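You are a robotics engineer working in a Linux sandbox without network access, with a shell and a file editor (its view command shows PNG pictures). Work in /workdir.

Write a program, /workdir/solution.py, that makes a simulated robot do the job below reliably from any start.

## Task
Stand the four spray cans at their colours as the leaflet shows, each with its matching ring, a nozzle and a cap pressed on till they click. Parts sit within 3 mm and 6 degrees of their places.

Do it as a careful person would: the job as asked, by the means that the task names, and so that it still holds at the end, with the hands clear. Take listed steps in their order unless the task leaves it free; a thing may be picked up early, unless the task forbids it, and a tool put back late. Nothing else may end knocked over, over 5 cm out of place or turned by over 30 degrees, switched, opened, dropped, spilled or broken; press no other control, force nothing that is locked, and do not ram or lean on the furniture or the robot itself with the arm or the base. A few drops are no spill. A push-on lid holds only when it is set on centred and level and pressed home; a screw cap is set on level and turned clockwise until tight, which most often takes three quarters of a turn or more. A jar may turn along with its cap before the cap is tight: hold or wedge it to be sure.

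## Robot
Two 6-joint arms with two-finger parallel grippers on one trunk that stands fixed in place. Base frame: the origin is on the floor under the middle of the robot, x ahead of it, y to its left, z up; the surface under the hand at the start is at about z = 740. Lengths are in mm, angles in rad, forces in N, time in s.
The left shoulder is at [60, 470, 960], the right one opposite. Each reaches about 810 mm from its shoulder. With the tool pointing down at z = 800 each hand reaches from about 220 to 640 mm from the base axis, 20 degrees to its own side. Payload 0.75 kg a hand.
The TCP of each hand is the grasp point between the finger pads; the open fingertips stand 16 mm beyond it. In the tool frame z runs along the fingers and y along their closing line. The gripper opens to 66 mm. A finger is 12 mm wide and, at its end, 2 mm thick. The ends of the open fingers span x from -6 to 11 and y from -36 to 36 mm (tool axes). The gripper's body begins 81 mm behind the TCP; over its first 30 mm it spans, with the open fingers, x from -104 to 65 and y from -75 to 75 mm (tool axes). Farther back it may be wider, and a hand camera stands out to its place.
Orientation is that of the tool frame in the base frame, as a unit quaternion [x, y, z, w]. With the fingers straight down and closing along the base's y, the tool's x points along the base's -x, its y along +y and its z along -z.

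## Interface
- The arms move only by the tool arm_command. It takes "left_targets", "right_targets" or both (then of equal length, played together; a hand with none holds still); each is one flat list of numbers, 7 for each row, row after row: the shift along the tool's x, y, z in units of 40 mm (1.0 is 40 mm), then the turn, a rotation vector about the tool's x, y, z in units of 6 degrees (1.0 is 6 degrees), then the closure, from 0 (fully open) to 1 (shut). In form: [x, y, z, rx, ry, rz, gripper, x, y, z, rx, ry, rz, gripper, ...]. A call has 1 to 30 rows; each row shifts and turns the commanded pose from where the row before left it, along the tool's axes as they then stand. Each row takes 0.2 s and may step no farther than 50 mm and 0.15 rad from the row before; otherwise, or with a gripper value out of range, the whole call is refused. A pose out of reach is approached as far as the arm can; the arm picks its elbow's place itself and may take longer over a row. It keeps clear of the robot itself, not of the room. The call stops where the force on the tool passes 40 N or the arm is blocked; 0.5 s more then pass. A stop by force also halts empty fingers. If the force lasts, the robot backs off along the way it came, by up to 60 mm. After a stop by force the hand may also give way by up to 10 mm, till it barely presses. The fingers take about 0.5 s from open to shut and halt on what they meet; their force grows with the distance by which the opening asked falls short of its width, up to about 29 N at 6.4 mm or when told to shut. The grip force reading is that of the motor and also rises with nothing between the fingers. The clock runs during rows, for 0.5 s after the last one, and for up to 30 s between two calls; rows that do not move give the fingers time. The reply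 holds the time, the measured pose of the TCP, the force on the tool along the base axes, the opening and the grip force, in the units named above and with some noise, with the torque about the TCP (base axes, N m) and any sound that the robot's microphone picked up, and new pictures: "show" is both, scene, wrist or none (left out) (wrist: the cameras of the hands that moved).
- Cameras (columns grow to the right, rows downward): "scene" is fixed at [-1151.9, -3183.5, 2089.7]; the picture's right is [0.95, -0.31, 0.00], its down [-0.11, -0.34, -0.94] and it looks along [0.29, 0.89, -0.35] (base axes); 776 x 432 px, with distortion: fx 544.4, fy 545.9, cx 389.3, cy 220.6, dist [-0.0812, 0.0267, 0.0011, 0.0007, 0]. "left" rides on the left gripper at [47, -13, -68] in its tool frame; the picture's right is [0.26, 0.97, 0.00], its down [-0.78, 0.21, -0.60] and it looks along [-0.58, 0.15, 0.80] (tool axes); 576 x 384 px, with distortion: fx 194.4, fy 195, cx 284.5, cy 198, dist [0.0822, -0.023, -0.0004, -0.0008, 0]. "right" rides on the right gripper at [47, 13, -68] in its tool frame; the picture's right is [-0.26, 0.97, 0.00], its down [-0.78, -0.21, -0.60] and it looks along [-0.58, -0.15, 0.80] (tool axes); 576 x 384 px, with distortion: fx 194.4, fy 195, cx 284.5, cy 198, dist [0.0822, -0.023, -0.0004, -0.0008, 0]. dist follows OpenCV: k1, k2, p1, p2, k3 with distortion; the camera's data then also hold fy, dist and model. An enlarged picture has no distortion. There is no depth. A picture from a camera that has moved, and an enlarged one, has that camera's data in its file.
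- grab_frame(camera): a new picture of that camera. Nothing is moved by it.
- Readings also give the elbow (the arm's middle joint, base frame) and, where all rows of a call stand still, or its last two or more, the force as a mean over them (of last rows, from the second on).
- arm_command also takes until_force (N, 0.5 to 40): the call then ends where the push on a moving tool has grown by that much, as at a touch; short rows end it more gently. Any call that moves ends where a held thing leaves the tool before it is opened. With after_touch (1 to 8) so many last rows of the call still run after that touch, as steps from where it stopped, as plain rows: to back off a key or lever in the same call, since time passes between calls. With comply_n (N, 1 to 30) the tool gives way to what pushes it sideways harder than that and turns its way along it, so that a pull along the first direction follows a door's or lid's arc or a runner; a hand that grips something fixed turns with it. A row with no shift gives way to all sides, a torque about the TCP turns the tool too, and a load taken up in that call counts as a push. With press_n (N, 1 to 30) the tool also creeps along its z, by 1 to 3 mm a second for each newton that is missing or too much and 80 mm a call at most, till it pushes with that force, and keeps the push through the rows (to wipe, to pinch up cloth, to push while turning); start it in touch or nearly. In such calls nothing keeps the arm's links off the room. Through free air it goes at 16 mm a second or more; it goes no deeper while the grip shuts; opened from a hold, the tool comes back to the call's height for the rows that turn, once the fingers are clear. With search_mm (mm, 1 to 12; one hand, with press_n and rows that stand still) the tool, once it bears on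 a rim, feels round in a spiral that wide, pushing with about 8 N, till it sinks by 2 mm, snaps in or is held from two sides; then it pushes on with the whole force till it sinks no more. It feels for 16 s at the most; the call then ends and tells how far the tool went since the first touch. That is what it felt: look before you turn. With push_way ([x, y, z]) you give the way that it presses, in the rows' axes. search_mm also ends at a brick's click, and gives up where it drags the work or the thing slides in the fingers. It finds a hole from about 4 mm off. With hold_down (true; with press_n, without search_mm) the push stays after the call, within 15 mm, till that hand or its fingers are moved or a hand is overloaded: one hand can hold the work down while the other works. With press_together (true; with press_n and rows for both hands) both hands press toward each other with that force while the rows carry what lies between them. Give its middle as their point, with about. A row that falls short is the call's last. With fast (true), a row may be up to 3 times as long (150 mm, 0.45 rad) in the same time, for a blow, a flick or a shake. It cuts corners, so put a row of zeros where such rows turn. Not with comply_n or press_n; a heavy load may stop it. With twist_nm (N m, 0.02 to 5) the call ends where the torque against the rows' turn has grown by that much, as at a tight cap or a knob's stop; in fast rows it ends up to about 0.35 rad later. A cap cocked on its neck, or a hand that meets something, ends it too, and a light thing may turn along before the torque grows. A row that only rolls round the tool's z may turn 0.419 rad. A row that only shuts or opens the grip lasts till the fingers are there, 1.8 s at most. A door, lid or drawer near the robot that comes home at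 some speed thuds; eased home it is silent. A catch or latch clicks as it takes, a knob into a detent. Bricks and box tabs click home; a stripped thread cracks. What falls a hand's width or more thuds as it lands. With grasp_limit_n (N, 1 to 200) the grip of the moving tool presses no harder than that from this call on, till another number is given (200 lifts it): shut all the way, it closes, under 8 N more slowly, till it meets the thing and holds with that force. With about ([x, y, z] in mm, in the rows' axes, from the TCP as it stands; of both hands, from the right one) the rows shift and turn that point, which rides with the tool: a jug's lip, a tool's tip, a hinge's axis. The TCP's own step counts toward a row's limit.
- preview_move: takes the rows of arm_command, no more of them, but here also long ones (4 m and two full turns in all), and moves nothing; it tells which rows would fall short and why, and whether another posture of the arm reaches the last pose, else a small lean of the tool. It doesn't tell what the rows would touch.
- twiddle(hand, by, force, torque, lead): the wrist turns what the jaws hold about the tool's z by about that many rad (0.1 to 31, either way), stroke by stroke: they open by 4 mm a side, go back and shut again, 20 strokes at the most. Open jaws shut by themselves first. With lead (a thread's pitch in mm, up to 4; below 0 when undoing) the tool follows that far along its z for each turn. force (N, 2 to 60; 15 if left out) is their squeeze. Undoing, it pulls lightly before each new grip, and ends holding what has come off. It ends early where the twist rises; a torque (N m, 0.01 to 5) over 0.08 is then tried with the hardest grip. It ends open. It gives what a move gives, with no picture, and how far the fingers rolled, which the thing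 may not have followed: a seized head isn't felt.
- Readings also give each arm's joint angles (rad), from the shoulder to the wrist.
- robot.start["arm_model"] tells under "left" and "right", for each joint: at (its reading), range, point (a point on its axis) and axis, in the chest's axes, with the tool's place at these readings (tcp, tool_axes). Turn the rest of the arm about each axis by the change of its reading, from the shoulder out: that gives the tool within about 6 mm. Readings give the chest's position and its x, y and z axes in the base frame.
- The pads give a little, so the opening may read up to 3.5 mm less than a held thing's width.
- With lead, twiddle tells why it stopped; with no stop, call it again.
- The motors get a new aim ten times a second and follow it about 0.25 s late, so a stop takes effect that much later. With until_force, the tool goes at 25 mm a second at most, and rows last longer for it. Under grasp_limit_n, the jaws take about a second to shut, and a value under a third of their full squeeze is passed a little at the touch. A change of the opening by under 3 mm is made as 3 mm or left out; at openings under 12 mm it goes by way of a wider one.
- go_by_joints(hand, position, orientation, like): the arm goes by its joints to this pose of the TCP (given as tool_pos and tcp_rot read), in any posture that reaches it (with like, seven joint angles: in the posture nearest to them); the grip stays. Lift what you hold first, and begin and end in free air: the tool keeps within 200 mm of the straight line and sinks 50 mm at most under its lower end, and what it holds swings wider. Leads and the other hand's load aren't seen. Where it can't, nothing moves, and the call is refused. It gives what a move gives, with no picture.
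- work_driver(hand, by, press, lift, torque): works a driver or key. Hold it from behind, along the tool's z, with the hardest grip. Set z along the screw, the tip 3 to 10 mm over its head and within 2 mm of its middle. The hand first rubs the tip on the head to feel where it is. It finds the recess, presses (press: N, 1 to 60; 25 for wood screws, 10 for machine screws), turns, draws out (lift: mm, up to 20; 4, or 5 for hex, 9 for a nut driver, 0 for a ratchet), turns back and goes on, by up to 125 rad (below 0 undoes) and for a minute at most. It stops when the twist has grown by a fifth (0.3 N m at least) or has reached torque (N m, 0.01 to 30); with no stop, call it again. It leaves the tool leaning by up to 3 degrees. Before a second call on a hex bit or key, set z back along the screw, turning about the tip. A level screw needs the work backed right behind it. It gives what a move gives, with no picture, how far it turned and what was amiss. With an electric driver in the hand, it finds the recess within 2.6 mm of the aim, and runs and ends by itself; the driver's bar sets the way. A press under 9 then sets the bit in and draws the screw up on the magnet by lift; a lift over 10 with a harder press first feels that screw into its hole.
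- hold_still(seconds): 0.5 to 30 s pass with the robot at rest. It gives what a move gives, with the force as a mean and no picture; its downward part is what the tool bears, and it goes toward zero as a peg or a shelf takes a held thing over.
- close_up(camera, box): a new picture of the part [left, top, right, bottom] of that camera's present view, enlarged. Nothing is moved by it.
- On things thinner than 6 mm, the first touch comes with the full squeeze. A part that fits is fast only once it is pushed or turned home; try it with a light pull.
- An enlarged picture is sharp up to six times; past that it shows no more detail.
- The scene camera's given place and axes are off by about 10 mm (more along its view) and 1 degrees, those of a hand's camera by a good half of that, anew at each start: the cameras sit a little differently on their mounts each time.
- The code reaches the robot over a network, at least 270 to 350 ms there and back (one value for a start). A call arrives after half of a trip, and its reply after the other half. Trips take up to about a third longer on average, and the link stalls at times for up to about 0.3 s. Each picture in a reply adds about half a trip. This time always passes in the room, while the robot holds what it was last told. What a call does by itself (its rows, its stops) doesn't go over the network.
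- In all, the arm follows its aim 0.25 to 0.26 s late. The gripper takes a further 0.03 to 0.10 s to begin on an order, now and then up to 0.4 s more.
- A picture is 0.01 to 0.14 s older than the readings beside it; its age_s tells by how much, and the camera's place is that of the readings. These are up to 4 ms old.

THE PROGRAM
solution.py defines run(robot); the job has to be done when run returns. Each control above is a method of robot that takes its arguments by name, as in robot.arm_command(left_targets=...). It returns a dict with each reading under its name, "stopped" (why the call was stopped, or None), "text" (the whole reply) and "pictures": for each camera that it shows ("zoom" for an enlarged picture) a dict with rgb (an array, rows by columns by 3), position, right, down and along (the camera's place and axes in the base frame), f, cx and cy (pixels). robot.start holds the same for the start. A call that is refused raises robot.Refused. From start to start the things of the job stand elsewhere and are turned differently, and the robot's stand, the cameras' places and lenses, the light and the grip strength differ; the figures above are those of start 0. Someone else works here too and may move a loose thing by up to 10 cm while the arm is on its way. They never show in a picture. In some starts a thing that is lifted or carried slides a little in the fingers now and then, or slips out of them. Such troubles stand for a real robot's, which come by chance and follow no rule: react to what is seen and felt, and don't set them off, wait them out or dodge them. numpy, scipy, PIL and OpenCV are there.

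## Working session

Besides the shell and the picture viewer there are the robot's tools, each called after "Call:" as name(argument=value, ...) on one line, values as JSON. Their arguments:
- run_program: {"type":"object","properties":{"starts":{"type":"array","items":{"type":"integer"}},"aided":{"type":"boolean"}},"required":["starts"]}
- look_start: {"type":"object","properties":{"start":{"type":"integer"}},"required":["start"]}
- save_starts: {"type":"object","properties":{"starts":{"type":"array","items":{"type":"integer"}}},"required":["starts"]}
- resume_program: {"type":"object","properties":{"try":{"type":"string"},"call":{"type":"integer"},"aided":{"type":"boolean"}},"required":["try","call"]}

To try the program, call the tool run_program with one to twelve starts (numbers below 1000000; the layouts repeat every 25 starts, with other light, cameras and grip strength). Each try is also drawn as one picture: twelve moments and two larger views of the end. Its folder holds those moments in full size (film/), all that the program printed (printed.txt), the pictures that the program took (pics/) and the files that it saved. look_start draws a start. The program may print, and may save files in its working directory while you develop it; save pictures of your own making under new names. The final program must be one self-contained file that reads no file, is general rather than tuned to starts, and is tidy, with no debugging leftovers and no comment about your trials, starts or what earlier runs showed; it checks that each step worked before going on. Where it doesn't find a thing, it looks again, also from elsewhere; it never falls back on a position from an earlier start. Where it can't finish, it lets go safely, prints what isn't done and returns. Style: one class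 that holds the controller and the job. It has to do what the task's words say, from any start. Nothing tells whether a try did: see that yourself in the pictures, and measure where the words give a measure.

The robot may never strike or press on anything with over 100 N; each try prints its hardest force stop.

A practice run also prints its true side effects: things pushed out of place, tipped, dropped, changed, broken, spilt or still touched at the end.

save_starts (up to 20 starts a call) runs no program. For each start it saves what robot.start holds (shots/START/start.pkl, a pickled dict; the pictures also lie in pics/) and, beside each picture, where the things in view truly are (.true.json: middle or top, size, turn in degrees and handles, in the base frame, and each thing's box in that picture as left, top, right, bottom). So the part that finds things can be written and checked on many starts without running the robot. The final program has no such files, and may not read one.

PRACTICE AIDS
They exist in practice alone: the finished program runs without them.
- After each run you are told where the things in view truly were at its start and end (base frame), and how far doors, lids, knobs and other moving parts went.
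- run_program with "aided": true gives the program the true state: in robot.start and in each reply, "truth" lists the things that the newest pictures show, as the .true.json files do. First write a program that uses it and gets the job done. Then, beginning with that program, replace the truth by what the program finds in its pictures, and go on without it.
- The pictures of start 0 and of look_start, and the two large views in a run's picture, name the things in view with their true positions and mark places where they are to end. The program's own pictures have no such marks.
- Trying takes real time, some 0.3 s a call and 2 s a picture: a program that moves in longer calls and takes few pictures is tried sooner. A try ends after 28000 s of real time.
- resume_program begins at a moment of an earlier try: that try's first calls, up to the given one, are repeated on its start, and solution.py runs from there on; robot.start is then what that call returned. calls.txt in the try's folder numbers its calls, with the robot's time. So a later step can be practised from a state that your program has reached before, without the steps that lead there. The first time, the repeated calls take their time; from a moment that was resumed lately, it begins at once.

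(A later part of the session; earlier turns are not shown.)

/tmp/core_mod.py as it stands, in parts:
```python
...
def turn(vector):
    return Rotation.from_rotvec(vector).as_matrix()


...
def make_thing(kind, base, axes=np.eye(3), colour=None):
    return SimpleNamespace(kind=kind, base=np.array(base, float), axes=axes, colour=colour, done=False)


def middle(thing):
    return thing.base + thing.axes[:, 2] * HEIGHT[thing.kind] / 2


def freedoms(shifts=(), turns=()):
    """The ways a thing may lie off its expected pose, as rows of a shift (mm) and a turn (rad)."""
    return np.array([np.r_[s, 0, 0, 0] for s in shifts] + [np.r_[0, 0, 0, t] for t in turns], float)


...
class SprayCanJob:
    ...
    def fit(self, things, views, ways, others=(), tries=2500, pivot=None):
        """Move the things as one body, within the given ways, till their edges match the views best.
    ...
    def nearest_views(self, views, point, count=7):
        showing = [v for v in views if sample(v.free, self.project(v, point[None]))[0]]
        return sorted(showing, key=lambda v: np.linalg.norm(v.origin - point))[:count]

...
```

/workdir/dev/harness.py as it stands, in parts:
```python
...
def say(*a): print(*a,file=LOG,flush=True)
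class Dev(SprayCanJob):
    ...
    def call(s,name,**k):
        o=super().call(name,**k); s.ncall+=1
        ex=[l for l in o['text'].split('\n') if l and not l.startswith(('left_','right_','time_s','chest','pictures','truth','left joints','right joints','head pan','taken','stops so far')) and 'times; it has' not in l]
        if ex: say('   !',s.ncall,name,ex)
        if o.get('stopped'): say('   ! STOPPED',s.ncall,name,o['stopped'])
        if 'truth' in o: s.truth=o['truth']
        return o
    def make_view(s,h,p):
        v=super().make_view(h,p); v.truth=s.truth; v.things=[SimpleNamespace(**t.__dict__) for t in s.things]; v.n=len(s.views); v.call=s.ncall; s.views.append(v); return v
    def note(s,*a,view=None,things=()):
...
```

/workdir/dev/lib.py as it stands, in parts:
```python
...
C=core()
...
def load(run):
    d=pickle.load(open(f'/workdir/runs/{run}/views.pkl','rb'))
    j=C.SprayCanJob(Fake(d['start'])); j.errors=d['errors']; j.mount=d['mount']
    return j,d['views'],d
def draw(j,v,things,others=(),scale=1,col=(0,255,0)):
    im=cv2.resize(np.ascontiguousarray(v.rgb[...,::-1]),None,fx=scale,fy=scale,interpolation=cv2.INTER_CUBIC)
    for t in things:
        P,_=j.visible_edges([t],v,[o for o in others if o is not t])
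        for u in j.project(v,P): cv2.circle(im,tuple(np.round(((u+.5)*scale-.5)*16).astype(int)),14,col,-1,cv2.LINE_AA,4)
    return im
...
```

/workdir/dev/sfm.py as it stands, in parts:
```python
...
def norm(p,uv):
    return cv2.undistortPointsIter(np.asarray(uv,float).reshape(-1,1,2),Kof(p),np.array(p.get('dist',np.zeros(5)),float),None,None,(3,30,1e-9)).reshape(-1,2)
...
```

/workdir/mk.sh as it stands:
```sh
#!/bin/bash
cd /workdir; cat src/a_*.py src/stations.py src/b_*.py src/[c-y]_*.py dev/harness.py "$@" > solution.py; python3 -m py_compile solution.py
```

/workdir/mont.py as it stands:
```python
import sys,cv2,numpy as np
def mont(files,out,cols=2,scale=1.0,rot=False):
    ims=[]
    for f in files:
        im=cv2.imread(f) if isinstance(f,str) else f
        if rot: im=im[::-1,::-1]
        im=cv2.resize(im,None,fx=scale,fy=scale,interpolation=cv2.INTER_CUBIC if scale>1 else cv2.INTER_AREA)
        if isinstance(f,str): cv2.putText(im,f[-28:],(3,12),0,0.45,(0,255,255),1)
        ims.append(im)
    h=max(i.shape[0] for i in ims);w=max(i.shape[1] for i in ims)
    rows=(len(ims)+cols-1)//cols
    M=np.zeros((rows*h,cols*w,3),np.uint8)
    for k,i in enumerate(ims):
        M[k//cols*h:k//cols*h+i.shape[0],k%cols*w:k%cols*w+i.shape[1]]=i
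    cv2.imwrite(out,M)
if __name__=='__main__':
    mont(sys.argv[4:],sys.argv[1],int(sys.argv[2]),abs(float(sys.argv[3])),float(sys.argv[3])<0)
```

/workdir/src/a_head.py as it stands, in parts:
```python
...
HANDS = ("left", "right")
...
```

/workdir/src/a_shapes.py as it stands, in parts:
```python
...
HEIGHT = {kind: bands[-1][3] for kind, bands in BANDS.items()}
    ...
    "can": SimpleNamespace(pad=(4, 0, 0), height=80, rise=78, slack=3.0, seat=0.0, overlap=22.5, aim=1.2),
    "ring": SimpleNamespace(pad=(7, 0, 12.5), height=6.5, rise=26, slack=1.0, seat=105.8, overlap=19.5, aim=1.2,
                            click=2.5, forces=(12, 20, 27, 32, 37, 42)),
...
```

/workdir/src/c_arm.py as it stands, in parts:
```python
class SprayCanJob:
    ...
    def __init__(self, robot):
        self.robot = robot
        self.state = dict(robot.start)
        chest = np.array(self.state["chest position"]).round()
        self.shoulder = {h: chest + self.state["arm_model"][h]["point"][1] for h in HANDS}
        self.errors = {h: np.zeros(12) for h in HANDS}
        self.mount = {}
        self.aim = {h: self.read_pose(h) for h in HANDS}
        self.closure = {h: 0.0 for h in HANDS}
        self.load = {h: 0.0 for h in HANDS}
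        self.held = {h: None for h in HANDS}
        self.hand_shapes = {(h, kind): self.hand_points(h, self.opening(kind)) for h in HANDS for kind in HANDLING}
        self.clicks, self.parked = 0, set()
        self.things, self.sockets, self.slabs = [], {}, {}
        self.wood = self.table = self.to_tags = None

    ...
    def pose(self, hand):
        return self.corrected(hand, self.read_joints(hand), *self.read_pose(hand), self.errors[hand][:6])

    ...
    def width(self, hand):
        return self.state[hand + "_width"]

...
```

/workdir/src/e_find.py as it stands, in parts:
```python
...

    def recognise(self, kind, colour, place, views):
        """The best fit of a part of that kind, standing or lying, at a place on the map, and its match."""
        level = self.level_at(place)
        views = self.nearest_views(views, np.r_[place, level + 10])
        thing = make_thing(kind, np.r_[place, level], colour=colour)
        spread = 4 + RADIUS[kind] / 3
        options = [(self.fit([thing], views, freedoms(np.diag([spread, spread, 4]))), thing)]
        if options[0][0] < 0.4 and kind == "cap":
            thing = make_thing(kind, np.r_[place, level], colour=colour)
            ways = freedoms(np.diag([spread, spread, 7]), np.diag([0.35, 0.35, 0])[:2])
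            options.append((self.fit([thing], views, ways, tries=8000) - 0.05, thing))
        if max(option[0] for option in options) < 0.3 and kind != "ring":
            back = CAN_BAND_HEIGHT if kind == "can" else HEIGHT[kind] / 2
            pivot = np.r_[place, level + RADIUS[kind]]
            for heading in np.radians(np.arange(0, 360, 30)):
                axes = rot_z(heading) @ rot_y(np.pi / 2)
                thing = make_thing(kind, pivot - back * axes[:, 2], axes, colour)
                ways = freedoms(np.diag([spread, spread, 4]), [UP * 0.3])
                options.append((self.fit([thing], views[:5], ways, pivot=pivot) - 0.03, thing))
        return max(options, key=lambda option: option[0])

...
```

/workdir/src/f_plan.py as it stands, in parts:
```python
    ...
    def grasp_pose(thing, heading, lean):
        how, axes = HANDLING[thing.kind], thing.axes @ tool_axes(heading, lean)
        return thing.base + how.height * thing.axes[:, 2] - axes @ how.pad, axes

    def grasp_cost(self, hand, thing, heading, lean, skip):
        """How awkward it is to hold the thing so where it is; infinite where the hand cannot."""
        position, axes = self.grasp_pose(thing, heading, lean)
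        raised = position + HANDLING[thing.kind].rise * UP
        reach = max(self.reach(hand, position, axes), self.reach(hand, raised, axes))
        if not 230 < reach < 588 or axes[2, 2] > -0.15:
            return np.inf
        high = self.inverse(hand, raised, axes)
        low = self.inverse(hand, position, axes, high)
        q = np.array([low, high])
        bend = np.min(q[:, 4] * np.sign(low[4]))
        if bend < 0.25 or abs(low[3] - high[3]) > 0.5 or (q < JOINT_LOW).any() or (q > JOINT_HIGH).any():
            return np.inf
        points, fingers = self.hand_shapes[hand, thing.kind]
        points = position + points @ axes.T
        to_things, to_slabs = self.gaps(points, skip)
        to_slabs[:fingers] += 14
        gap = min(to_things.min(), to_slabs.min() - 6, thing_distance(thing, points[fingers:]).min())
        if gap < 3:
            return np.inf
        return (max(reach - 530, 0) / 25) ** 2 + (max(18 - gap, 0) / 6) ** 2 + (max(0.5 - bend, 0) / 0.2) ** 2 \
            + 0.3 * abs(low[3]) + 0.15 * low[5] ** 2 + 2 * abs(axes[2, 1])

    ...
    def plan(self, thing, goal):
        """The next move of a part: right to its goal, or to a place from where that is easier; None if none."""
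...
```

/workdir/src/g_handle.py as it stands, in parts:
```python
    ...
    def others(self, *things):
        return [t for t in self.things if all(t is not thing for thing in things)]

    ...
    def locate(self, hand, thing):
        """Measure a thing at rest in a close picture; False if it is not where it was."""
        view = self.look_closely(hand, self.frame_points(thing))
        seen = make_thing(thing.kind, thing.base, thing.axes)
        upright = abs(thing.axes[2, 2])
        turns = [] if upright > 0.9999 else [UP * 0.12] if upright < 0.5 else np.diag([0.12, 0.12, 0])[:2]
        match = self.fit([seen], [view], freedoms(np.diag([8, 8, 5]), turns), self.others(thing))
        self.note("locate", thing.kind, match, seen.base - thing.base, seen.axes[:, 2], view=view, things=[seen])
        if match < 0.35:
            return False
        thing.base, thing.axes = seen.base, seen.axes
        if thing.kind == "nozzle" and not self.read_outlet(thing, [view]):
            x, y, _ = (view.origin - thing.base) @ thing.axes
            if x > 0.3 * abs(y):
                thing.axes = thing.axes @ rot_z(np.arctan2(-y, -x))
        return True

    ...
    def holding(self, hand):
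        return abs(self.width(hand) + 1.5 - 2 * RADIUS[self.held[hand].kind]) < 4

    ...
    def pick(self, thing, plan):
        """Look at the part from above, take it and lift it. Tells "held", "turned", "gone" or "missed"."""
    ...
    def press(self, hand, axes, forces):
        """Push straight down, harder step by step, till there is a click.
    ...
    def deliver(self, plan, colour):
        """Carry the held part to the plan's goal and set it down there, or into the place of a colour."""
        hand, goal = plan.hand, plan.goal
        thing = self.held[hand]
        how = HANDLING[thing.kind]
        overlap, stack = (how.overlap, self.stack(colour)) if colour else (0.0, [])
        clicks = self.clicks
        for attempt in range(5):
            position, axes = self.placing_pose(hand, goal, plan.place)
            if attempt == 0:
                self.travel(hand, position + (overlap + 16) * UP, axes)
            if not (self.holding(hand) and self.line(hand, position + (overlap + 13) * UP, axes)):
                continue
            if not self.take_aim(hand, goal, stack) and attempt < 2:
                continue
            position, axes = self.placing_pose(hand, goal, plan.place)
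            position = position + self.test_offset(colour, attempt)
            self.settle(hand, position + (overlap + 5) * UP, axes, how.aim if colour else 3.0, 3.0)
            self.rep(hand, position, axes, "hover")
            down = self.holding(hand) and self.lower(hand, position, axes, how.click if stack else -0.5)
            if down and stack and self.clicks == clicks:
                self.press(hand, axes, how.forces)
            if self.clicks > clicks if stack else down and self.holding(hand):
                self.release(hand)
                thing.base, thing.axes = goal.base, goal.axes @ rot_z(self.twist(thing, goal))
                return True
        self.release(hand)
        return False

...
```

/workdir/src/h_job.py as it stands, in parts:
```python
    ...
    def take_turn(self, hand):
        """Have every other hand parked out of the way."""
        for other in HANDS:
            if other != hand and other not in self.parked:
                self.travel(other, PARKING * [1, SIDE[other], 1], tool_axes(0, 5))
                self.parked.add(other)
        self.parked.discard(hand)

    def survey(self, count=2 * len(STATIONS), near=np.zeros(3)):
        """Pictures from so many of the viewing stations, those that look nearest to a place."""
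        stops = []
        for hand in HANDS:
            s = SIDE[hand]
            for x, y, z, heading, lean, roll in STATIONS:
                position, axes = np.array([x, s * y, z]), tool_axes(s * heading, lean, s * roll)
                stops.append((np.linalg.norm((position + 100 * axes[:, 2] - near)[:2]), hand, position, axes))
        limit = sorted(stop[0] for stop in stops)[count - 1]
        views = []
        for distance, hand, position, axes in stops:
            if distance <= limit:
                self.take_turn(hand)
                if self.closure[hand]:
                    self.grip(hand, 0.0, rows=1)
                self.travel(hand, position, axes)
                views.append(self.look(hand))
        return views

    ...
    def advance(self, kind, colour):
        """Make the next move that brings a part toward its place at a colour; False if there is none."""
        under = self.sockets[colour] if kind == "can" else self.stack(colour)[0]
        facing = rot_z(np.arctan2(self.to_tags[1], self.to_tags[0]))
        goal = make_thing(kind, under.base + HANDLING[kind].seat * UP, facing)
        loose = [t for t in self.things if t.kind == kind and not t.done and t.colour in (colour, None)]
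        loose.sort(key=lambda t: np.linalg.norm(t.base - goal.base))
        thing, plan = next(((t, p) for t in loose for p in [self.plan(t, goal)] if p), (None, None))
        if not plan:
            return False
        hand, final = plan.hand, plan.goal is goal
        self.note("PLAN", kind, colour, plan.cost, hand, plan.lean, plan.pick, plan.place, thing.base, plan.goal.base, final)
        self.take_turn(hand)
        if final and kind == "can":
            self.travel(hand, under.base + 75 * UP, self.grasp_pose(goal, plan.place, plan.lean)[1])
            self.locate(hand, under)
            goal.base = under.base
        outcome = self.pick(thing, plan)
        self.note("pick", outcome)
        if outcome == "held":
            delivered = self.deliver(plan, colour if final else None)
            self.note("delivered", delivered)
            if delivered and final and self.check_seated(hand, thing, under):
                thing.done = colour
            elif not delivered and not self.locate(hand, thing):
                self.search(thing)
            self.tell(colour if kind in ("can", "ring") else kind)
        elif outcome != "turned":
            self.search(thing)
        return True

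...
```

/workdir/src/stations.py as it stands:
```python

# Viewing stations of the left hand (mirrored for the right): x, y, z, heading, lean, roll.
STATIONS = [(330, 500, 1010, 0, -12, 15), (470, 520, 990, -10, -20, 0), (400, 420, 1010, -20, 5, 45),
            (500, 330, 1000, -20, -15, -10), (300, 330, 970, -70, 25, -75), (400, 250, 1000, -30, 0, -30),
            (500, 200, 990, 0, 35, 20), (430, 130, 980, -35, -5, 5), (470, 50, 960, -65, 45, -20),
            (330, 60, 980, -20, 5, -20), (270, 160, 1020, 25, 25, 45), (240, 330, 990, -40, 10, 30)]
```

View /tmp/m.png

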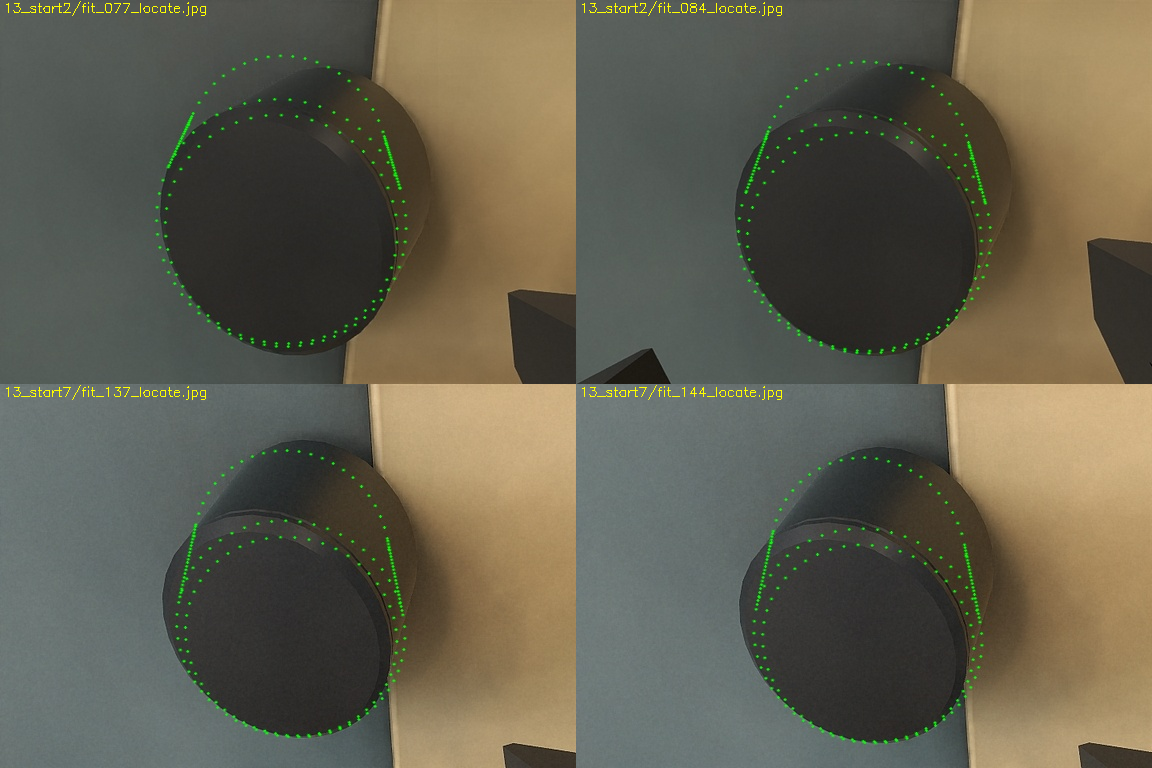

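```bash
cd /workdir && cat > dev/t8.py <<'E'
from lib import *
import time
ims=[]
for run,ns,base in (('013_start2',(77,84,91,98),[432.5,-347,745]),('013_start7',(116,123,137,144),[621,-357,740])):
    j,V,d=load(run)
    for n in ns:
        v=V[n]
        for tries in (6000,):
            t=C.make_thing('cap',base); t0=time.time()
            m=j.fit([t],[v],C.freedoms(np.diag([9,9,6]),np.diag([.4,.4,0])[:2]),tries=tries)
            print(run,n,round(m,2),C.middle(t),t.axes[:,2],np.degrees(np.arccos(t.axes[2,2])).round(1),round(time.time()-t0,2))
        ims.append(draw(j,v,[t]))
    t=C.make_thing('cap',base); vs=j.nearest_views(V[:24],t.base)
    print(' far',j.fit([t],vs,C.freedoms(np.diag([10,10,4]))),C.middle(t))
    t=C.make_thing('cap',base)
    print(' far',j.fit([t],vs,C.freedoms(np.diag([10,10,7]),np.diag([.35,.35,0])[:2]),tries=8000),C.middle(t),t.axes[:,2])
mont(ims,'/tmp/m.png',4,0.6)
E
cd dev && python3 t8.py; cd ..; grep -n -E "PLAN|held|target|hover|lower|press|deliv|truth red" runs/013_start34/log.txt | sed -n '/PLAN ring red/,+75p' | cut -c1-190
```

```text
013_start2 77 0.57 [ 435.75 -349.72  761.6 ] [-0.26  0.13  0.96] 16.7 0.09
013_start2 84 0.76 [ 432.91 -344.68  761.41] [ 0.   -0.32  0.95] 18.7 0.07
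013_start2 91 0.76 [ 432.74 -344.62  761.65] [ 0.01 -0.33  0.95] 19.1 0.07
013_start2 98 0.77 [ 433.15 -344.64  761.27] [ 0.   -0.32  0.95] 18.8 0.07
 far 0.5225415229797363 [ 433.33 -346.56  759.16]
 far 0.7436071038246155 [ 433.15 -344.35  760.25] [ 0.   -0.32  0.95]
013_start7 116 0.82 [ 620.02 -355.35  757.62] [ 0.01 -0.26  0.97] 15.0 0.07
013_start7 123 0.82 [ 619.93 -355.25  757.65] [ 0.   -0.26  0.97] 15.1 0.07
013_start7 137 0.83 [ 619.89 -355.29  757.92] [ 0.   -0.26  0.97] 15.1 0.07
013_start7 144 0.84 [ 620.15 -355.47  757.87] [ 0.   -0.26  0.97] 15.1 0.06
 far 0.5577017664909363 [ 620.66 -355.97  755.62]
 far 0.7579448819160461 [ 620.17 -354.75  756.46] [-0.04 -0.24  0.97]
152:[248 t422] PLAN ring red 5.78 left 32 300 140 [389.27 -91.07 746.38] [504.08  70.42 862.06] True 
156:[261 t446] pick held 
157:[266 t452] held ring 0.58 0.53 [-0.83  1.44 -1.47] [0.02 0.01 1.  ] v48
158:[266 t452] target 0.64 [-0.23  0.09  0.03] v48
159:hover 267 t455.1 l [-0.73 -0.33 23.73] [ 0.01  0.02 -0.13] F [-1.4, 0.9, -0.3] w 51.1 31.4
160:  lower 268 t457.1 l [-0.37  1.08 16.64] [-0.    0.02  0.02] F [-2.0, 1.9, -1.4] w 51.1 31.0
161:  lower 269 t458.9 l [-0.31  0.88  9.53] [ 0.21 -0.17  0.02] F [-0.1, 1.3, 0.5] w 51.1 31.1
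162:  lower 270 t460.8 l [-0.43  0.87  1.85] [ 0.12 -0.15  0.03] F [-1.3, 0.8, 0.4] w 51.1 31.4
163:  press 12 271 t462.3 l [-0.98 -0.12 -0.57] [-0.05  0.14  0.05] F [2.3, -2.2, 8.0] w 51.1 30.9
164:  press 20 272 t463.7 l [-0.69  0.08 -0.67] [-0.13  0.2   0.4 ] F [-1.9, 2.7, 10.9] w 51.1 30.7
165:  press 27 273 t465.2 l [-0.6  -0.12 -0.78] [-0.18  0.26  0.65] F [3.6, -3.1, 17.0] w 51.1 30.9
166:  press 32 274 t466.6 l [-0.38  0.27 -0.86] [-0.27  0.43  0.75] F [-0.6, 0.2, 18.7] w 51.1 31.1
167:  press 37 275 t468.1 l [-0.39  0.37 -0.95] [-0.34  0.57  0.7 ] F [-0.6, 0.8, 22.8] w 51.1 30.7
168:  press 42 276 t469.6 l [-0.3   0.56 -1.06] [-0.34  0.57  0.7 ] F [-1.6, 3.3, 27.3] w 51.1 30.9
169:[278 t472] held ring 0.58 0.53 [-0.11 -0.02  0.21] [0.   0.01 1.  ] v49
170:[278 t472] target 0.63 [-0.68  0.5  -0.15] v49
171:hover 279 t475.1 l [-0.64  0.85 24.11] [ 0.27  0.21 -0.04] F [-2.8, 2.1, -0.4] w 51.1 30.7
172:  lower 280 t476.9 l [ 0.97  0.42 16.41] [ 0.24 -0.28  0.04] F [-0.7, 1.3, -1.5] w 51.1 31.0
173:  lower 281 t478.8 l [-0.95  0.58  7.16] [0.06 0.27 0.1 ] F [-0.8, 1.7, -0.9] w 51.1 31.7
174:  lower 282 t480.6 l [ 0.15 -0.32  1.69] [-0.05 -0.13 -0.35] F [-3.9, 4.4, -1.1] w 51.1 31.1
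175:  press 12 283 t482.1 l [-0.32  0.4  -0.22] [0.   0.16 0.24] F [0.1, -0.2, 7.2] w 51.1 30.9
176:  press 20 284 t483.5 l [-0.62  0.15 -0.4 ] [-0.18  0.53  0.44] F [-3.1, 3.6, 11.7] w 51.1 31.9
177:  press 27 285 t485.0 l [-0.41  0.35 -0.57] [-0.32  0.57  0.52] F [1.4, -1.1, 18.3] w 51.1 30.8
178:  press 32 286 t486.4 l [-0.33  0.36 -0.6 ] [-0.21  0.53  0.54] F [-2.3, 1.4, 20.3] w 51.1 30.9
179:  press 37 287 t487.9 l [-0.14  0.56 -1.32] [0.19 0.21 0.05] F [3.0, -1.4, 23.8] w 51.1 31.0
180:  press 42 288 t489.3 l [-0.15  0.57 -1.43] [0.3  0.18 0.08] F [-2.7, 3.5, 25.2] w 51.1 31.2
181:[290 t492] held ring 0.57 0.52 [ 0.09  0.08 -0.24] [-0.01  0.    1.  ] v50
182:[290 t492] target 0.65 [-0.6   0.58  0.05] v50
183:hover 291 t494.8 l [-0.28 -0.1  24.24] [ 0.06 -0.11 -0.2 ] F [0.1, 0.5, -1.7] w 51.1 31.3
184:  lower 292 t496.6 l [-1.22  0.43 17.08] [ 0.03  0.12 -0.21] F [-1.9, 0.9, -0.6] w 51.1 31.6
185:  lower 293 t498.4 l [-0.82  0.38 10.5 ] [-0.13 -0.06 -0.17] F [2.4, -2.9, -0.6] w 51.1 31.1
186:  lower 294 t500.4 l [ 1.46 -0.68  5.49] [-0.26 -0.52 -0.14] F [2.7, -2.6, 0.1] w 51.1 30.2
187:  lower 295 t502.2 l [0.23 0.17 0.93] [-0.47 -0.46 -0.16] F [-0.1, -0.4, 2.0] w 51.1 30.7
188:  press 12 296 t503.7 l [-0.43  0.37 -0.11] [-0.33 -0.39 -0.15] F [1.3, -0.5, 7.1] w 51.1 30.9
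189:  press 20 297 t505.1 l [-0.79  0.86 -0.36] [-0.03 -0.33  0.16] F [-1.2, 1.0, 11.0] w 51.1 31.1
190:  press 27 298 t506.6 l [-0.69  0.75 -0.45] [ 0.04 -0.23  0.05] F [-2.8, 3.2, 16.2] w 51.1 30.9
191:  press 32 299 t508.0 l [-0.42  0.57 -0.53] [ 0.21  0.21 -0.08] F [-4.3, 4.1, 18.2] w 51.1 30.8
192:  press 37 300 t509.5 l [-0.36  0.47 -0.68] [0.49 0.   0.01] F [-4.9, 3.7, 21.4] w 51.1 30.8
193:  press 42 301 t511.0 l [-0.05  0.27 -0.57] [0.52 0.11 0.  ] F [0.0, 2.4, 27.8] w 51.1 30.9
194:[303 t514] held ring 0.58 0.53 [-0.14 -0.06  0.14] [-0.  0.  1.] v51
195:[303 t514] target 0.63 [0.32 0.14 0.31] v51
196:hover 305 t518.3 l [ 0.19  0.72 24.54] [ 0.19 -0.04  0.26] F [-0.5, 2.2, -0.7] w 51.1 31.3
197:  lower 306 t520.2 l [ 0.09 -0.19 17.08] [ 0.02 -0.18 -0.13] F [-0.6, 0.4, -0.8] w 51.1 30.4
198:  lower 307 t522.1 l [-1.21 -0.31 10.04] [-0.16  0.01 -0.01] F [-0.2, 0.2, -0.7] w 51.1 31.1
199:  lower 308 t524.0 l [-0.66  0.37  2.74] [ 0.01  0.04 -0.1 ] F [0.0, -0.1, -0.2] w 51.1 31.1
200:  lower 309 t526.0 l [ 0.77 -0.07  1.14] [-0.19 -0.13  0.  ] F [-2.3, 2.3, 1.7] w 51.1 31.3
201:  press 12 310 t527.5 l [-0.32  0.09 -0.11] [-0.13 -0.11  0.27] F [-0.2, 0.7, 6.8] w 51.1 31.1
202:  press 20 311 t529.0 l [-0.4   0.28 -0.37] [-0.55  0.32  0.53] F [0.6, -1.0, 11.8] w 51.1 31.0
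203:  press 27 312 t530.5 l [-0.31  0.37 -0.48] [-0.48  0.3   0.66] F [-1.3, 1.1, 16.1] w 51.1 31.0
204:  press 32 313 t531.9 l [-0.81  0.35 -0.27] [-0.29  0.5   0.7 ] F [-2.1, 2.2, 18.4] w 51.1 31.5
205:  press 37 314 t533.4 l [-0.81  0.45 -0.37] [-0.4   0.54  0.67] F [-0.9, 0.0, 22.0] w 51.1 30.5
206:  press 42 315 t534.9 l [-0.83  0.52 -0.37] [-0.37  0.65  0.66] F [0.1, 0.0, 24.8] w 51.1 31.1
207:[317 t538] held ring 0.59 0.54 [-0.02 -0.02 -0.04] [ 0. -0.  1.] v52
208:[317 t538] target 0.63 [ 0.06  0.27 -0.49] v52
209:hover 318 t540.2 l [ 0.7  -0.58 24.7 ] [ 0.08 -0.03  0.07] F [1.3, -1.0, -0.9] w 51.1 30.6
210:  lower 319 t542.1 l [ 0.85 -0.27 19.1 ] [ 0.06 -0.14  0.12] F [-1.9, 2.2, -1.0] w 51.1 31.3
211:  lower 320 t543.9 l [-1.08 -0.25 12.35] [ 0.12  0.05 -0.21] F [-0.5, 0.9, 0.1] w 51.1 31.1
212:  lower 321 t545.8 l [-1.43  0.45  5.55] [ 0.1   0.06 -0.07] F [0.1, 0.4, 0.0] w 51.1 31.4
213:  lower 322 t547.7 l [-0.11 -0.4   0.87] [-0.24 -0.34 -0.08] F [-1.9, 1.7, 1.9] w 51.1 31.2
214:  press 12 323 t549.1 l [-0.53  0.46 -0.  ] [-0.07 -0.16 -0.08] F [-1.7, 1.0, 4.8] w 51.1 30.8
215:  press 20 324 t550.6 l [-0.53  0.54 -0.09] [-0.07 -0.16 -0.08] F [0.9, 0.3, 11.3] w 51.1 30.9
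216:  press 27 325 t552.1 l [-0.47  0.51 -0.21] [ 0.11  0.05 -0.04] F [-2.9, 3.1, 15.0] w 51.1 31.4
217:  press 32 326 t553.5 l [-0.39  0.42 -0.24] [ 0.22  0.02 -0.02] F [-4.6, 5.1, 18.9] w 51.1 31.1
218:  press 37 327 t554.9 l [-0.41  0.47 -0.33] [ 0.41  0.19 -0.13] F [-4.1, 4.4, 21.5] w 51.1 30.9
219:  press 42 328 t556.4 l [-0.53  0.66 -0.44] [ 0.56  0.29 -0.07] F [-4.2, 4.6, 24.2] w 51.1 30.8
220:[331 t562] delivered False 
222:   truth red spray can [499.0, 70.0, 823.0] tilt 0 yaw 147.0
223:   truth red colour ring [499.0, 70.0, 871.0] tilt 0 yaw -69.0
224:[332 t562] PLAN ring red 6.71 left 25 300 140 [502.37  71.83 863.35] [502.95  72.   861.8 ] True 
228:[341 t577] pick held 
229:[345 t581] held ring 0.65 0.6 [-0.74  1.57 -0.11] [-0.01  0.    1.  ] v55
230:[345 t581] target 0.64 [-0.24  0.16  0.41] v55
231:hover 346 t583.9 l [ 0.15  0.19 25.54] [ 0.13 -0.2   0.13] F [3.0, -2.6, 0.2] w 51.1 31.1
232:  lower 347 t585.9 l [-2.08  1.05 16.69] [ 0.03  0.03 -0.12] F [0.7, -0.4, -0.2] w 51.1 30.8
233:  lower 348 t587.7 l [-0.01 -0.35 11.59] [-0.04 -0.3  -0.17] F [-3.0, 2.1, -1.3] w 51.1 31.0
234:  lower 349 t589.6 l [-0.48  0.27  4.91] [ 0.09  0.15 -0.04] F [-0.4, 1.1, -1.6] w 51.1 31.7
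```

View /tmp/m.png

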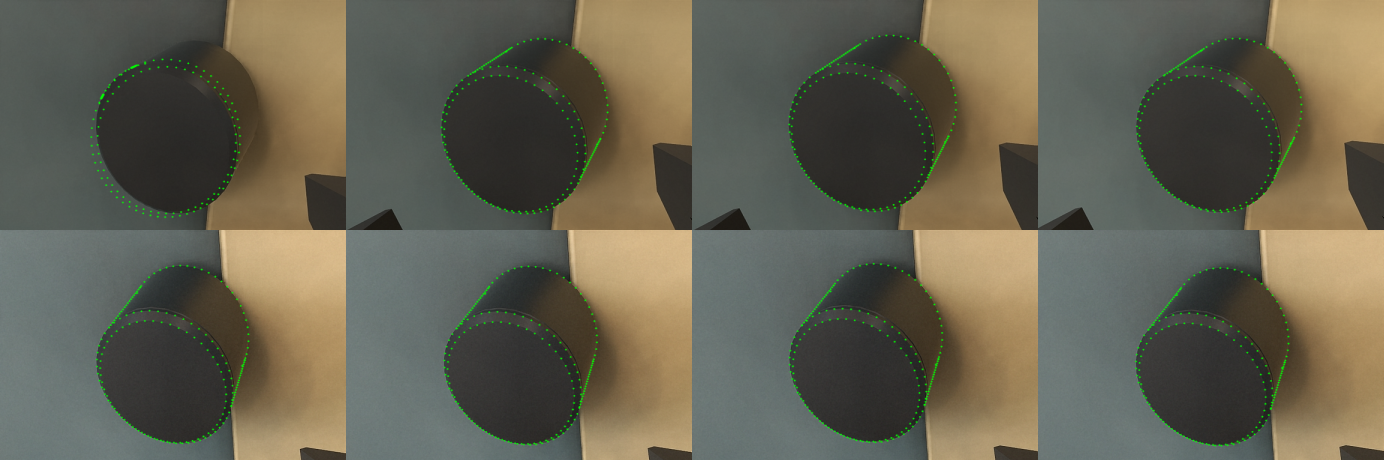

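```bash
cd /workdir && cp -r src /tmp/src_v1 && python3 - <<'E'
import re
def sub(f,a,b):
    s=open(f).read(); assert s.count(a)==1,(f,a,s.count(a)); open(f,'w').write(s.replace(a,b))
sub('src/a_shapes.py','pad=(7, 0, 12.5), height=6.5','pad=(7, 0, 12.5), height=7.7')
sub('src/e_find.py','''        if options[0][0] < 0.4 and kind == "cap":
            thing = make_thing(kind, np.r_[place, level], colour=colour)
            ways = freedoms(np.diag([spread, spread, 7]), np.diag([0.35, 0.35, 0])[:2])
            options.append((self.fit([thing], views, ways, tries=8000) - 0.05, thing))
''','''        if kind != "can":
            options += self.leaning_fits(make_thing(kind, np.r_[place, level], colour=colour), views, spread)
''')
sub('src/e_find.py','''    def recognise(self''','''    def leaning_fits(self, thing, views, spread, others=()):
        """Fits of a part that may lean on an edge, each with its match less a handicap."""
        options = []
        for tilt in ((0.2, 0, 0), (-0.2, 0, 0), (0, 0.2, 0), (0, -0.2, 0)):
            axes = turn(tilt) @ thing.axes
            seen = make_thing(thing.kind, middle(thing) - axes[:, 2] * HEIGHT[thing.kind] / 2, axes, thing.colour)
            ways = freedoms(np.diag([spread, spread, 7]), np.diag([0.25, 0.25, 0])[:2])
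            options.append((self.fit([seen], views, ways, others, tries=4000) - 0.08, seen))
        return options

    def recognise(self''')
sub('src/g_handle.py','''        match = self.fit([seen], [view], freedoms(np.diag([8, 8, 5]), turns), self.others(thing))
''','''        options = [(self.fit([seen], [view], freedoms(np.diag([8, 8, 5]), turns), self.others(thing)), seen)]
        if options[0][0] < 0.45 and upright > 0.5 and thing.kind in ("ring", "nozzle", "cap"):
            options += self.leaning_fits(thing, [view], 8, self.others(thing))
        match, seen = max(options, key=lambda option: option[0])
''')
sub('src/g_handle.py','''                self.press(hand, axes, how.forces)
''','''                if not self.press(hand, axes, how.forces):
                    break
''')
sub('src/c_arm.py','self.clicks, self.parked = 0, set()','self.clicks, self.parked, self.failed_grasps = 0, set(), []')
sub('src/f_plan.py','''        return (max(reach''','''        tried = sum(np.exp(np.trace(axes @ failed.T) - 3) ** 4 for place, failed in self.failed_grasps
                    if np.linalg.norm(place - position) < 20)
        return 5 * tried + (max(reach''')
sub('src/h_job.py','''        outcome = self.pick(thing, plan)
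''','''        grasp = self.grasp_pose(thing, plan.pick, plan.lean)
        outcome = self.pick(thing, plan)
''')
sub('src/h_job.py','''        elif outcome != "turned":
''','''        elif outcome != "turned":
            self.failed_grasps.append(grasp)
''')
sub('src/h_job.py','''loose.sort(key=lambda t: np.linalg.norm(t.base - goal.base))''','''loose.sort(key=lambda t: (t is not self.last_moved, np.linalg.norm(t.base - goal.base)))''')
sub('src/h_job.py','''        self.take_turn(hand)
        if final and''','''        self.last_moved = thing
        self.take_turn(hand)
        if final and''')
sub('src/c_arm.py','self.wood = self.table = self.to_tags = None','self.wood = self.table = self.to_tags = self.last_moved = None')
sub('dev/harness.py',"""        if 'truth' in o: s.truth=o['truth']
""","""        if 'truth' in o: s.truth=o['truth']
        for h in HANDS:
            if s.held[h] and not s.holding(h): say('   ! NOT HOLDING',s.ncall,h,s.width(h),s.pose(h)[0])
""")
E
./mk.sh dev/e4.py
```

```text
(no output)
```

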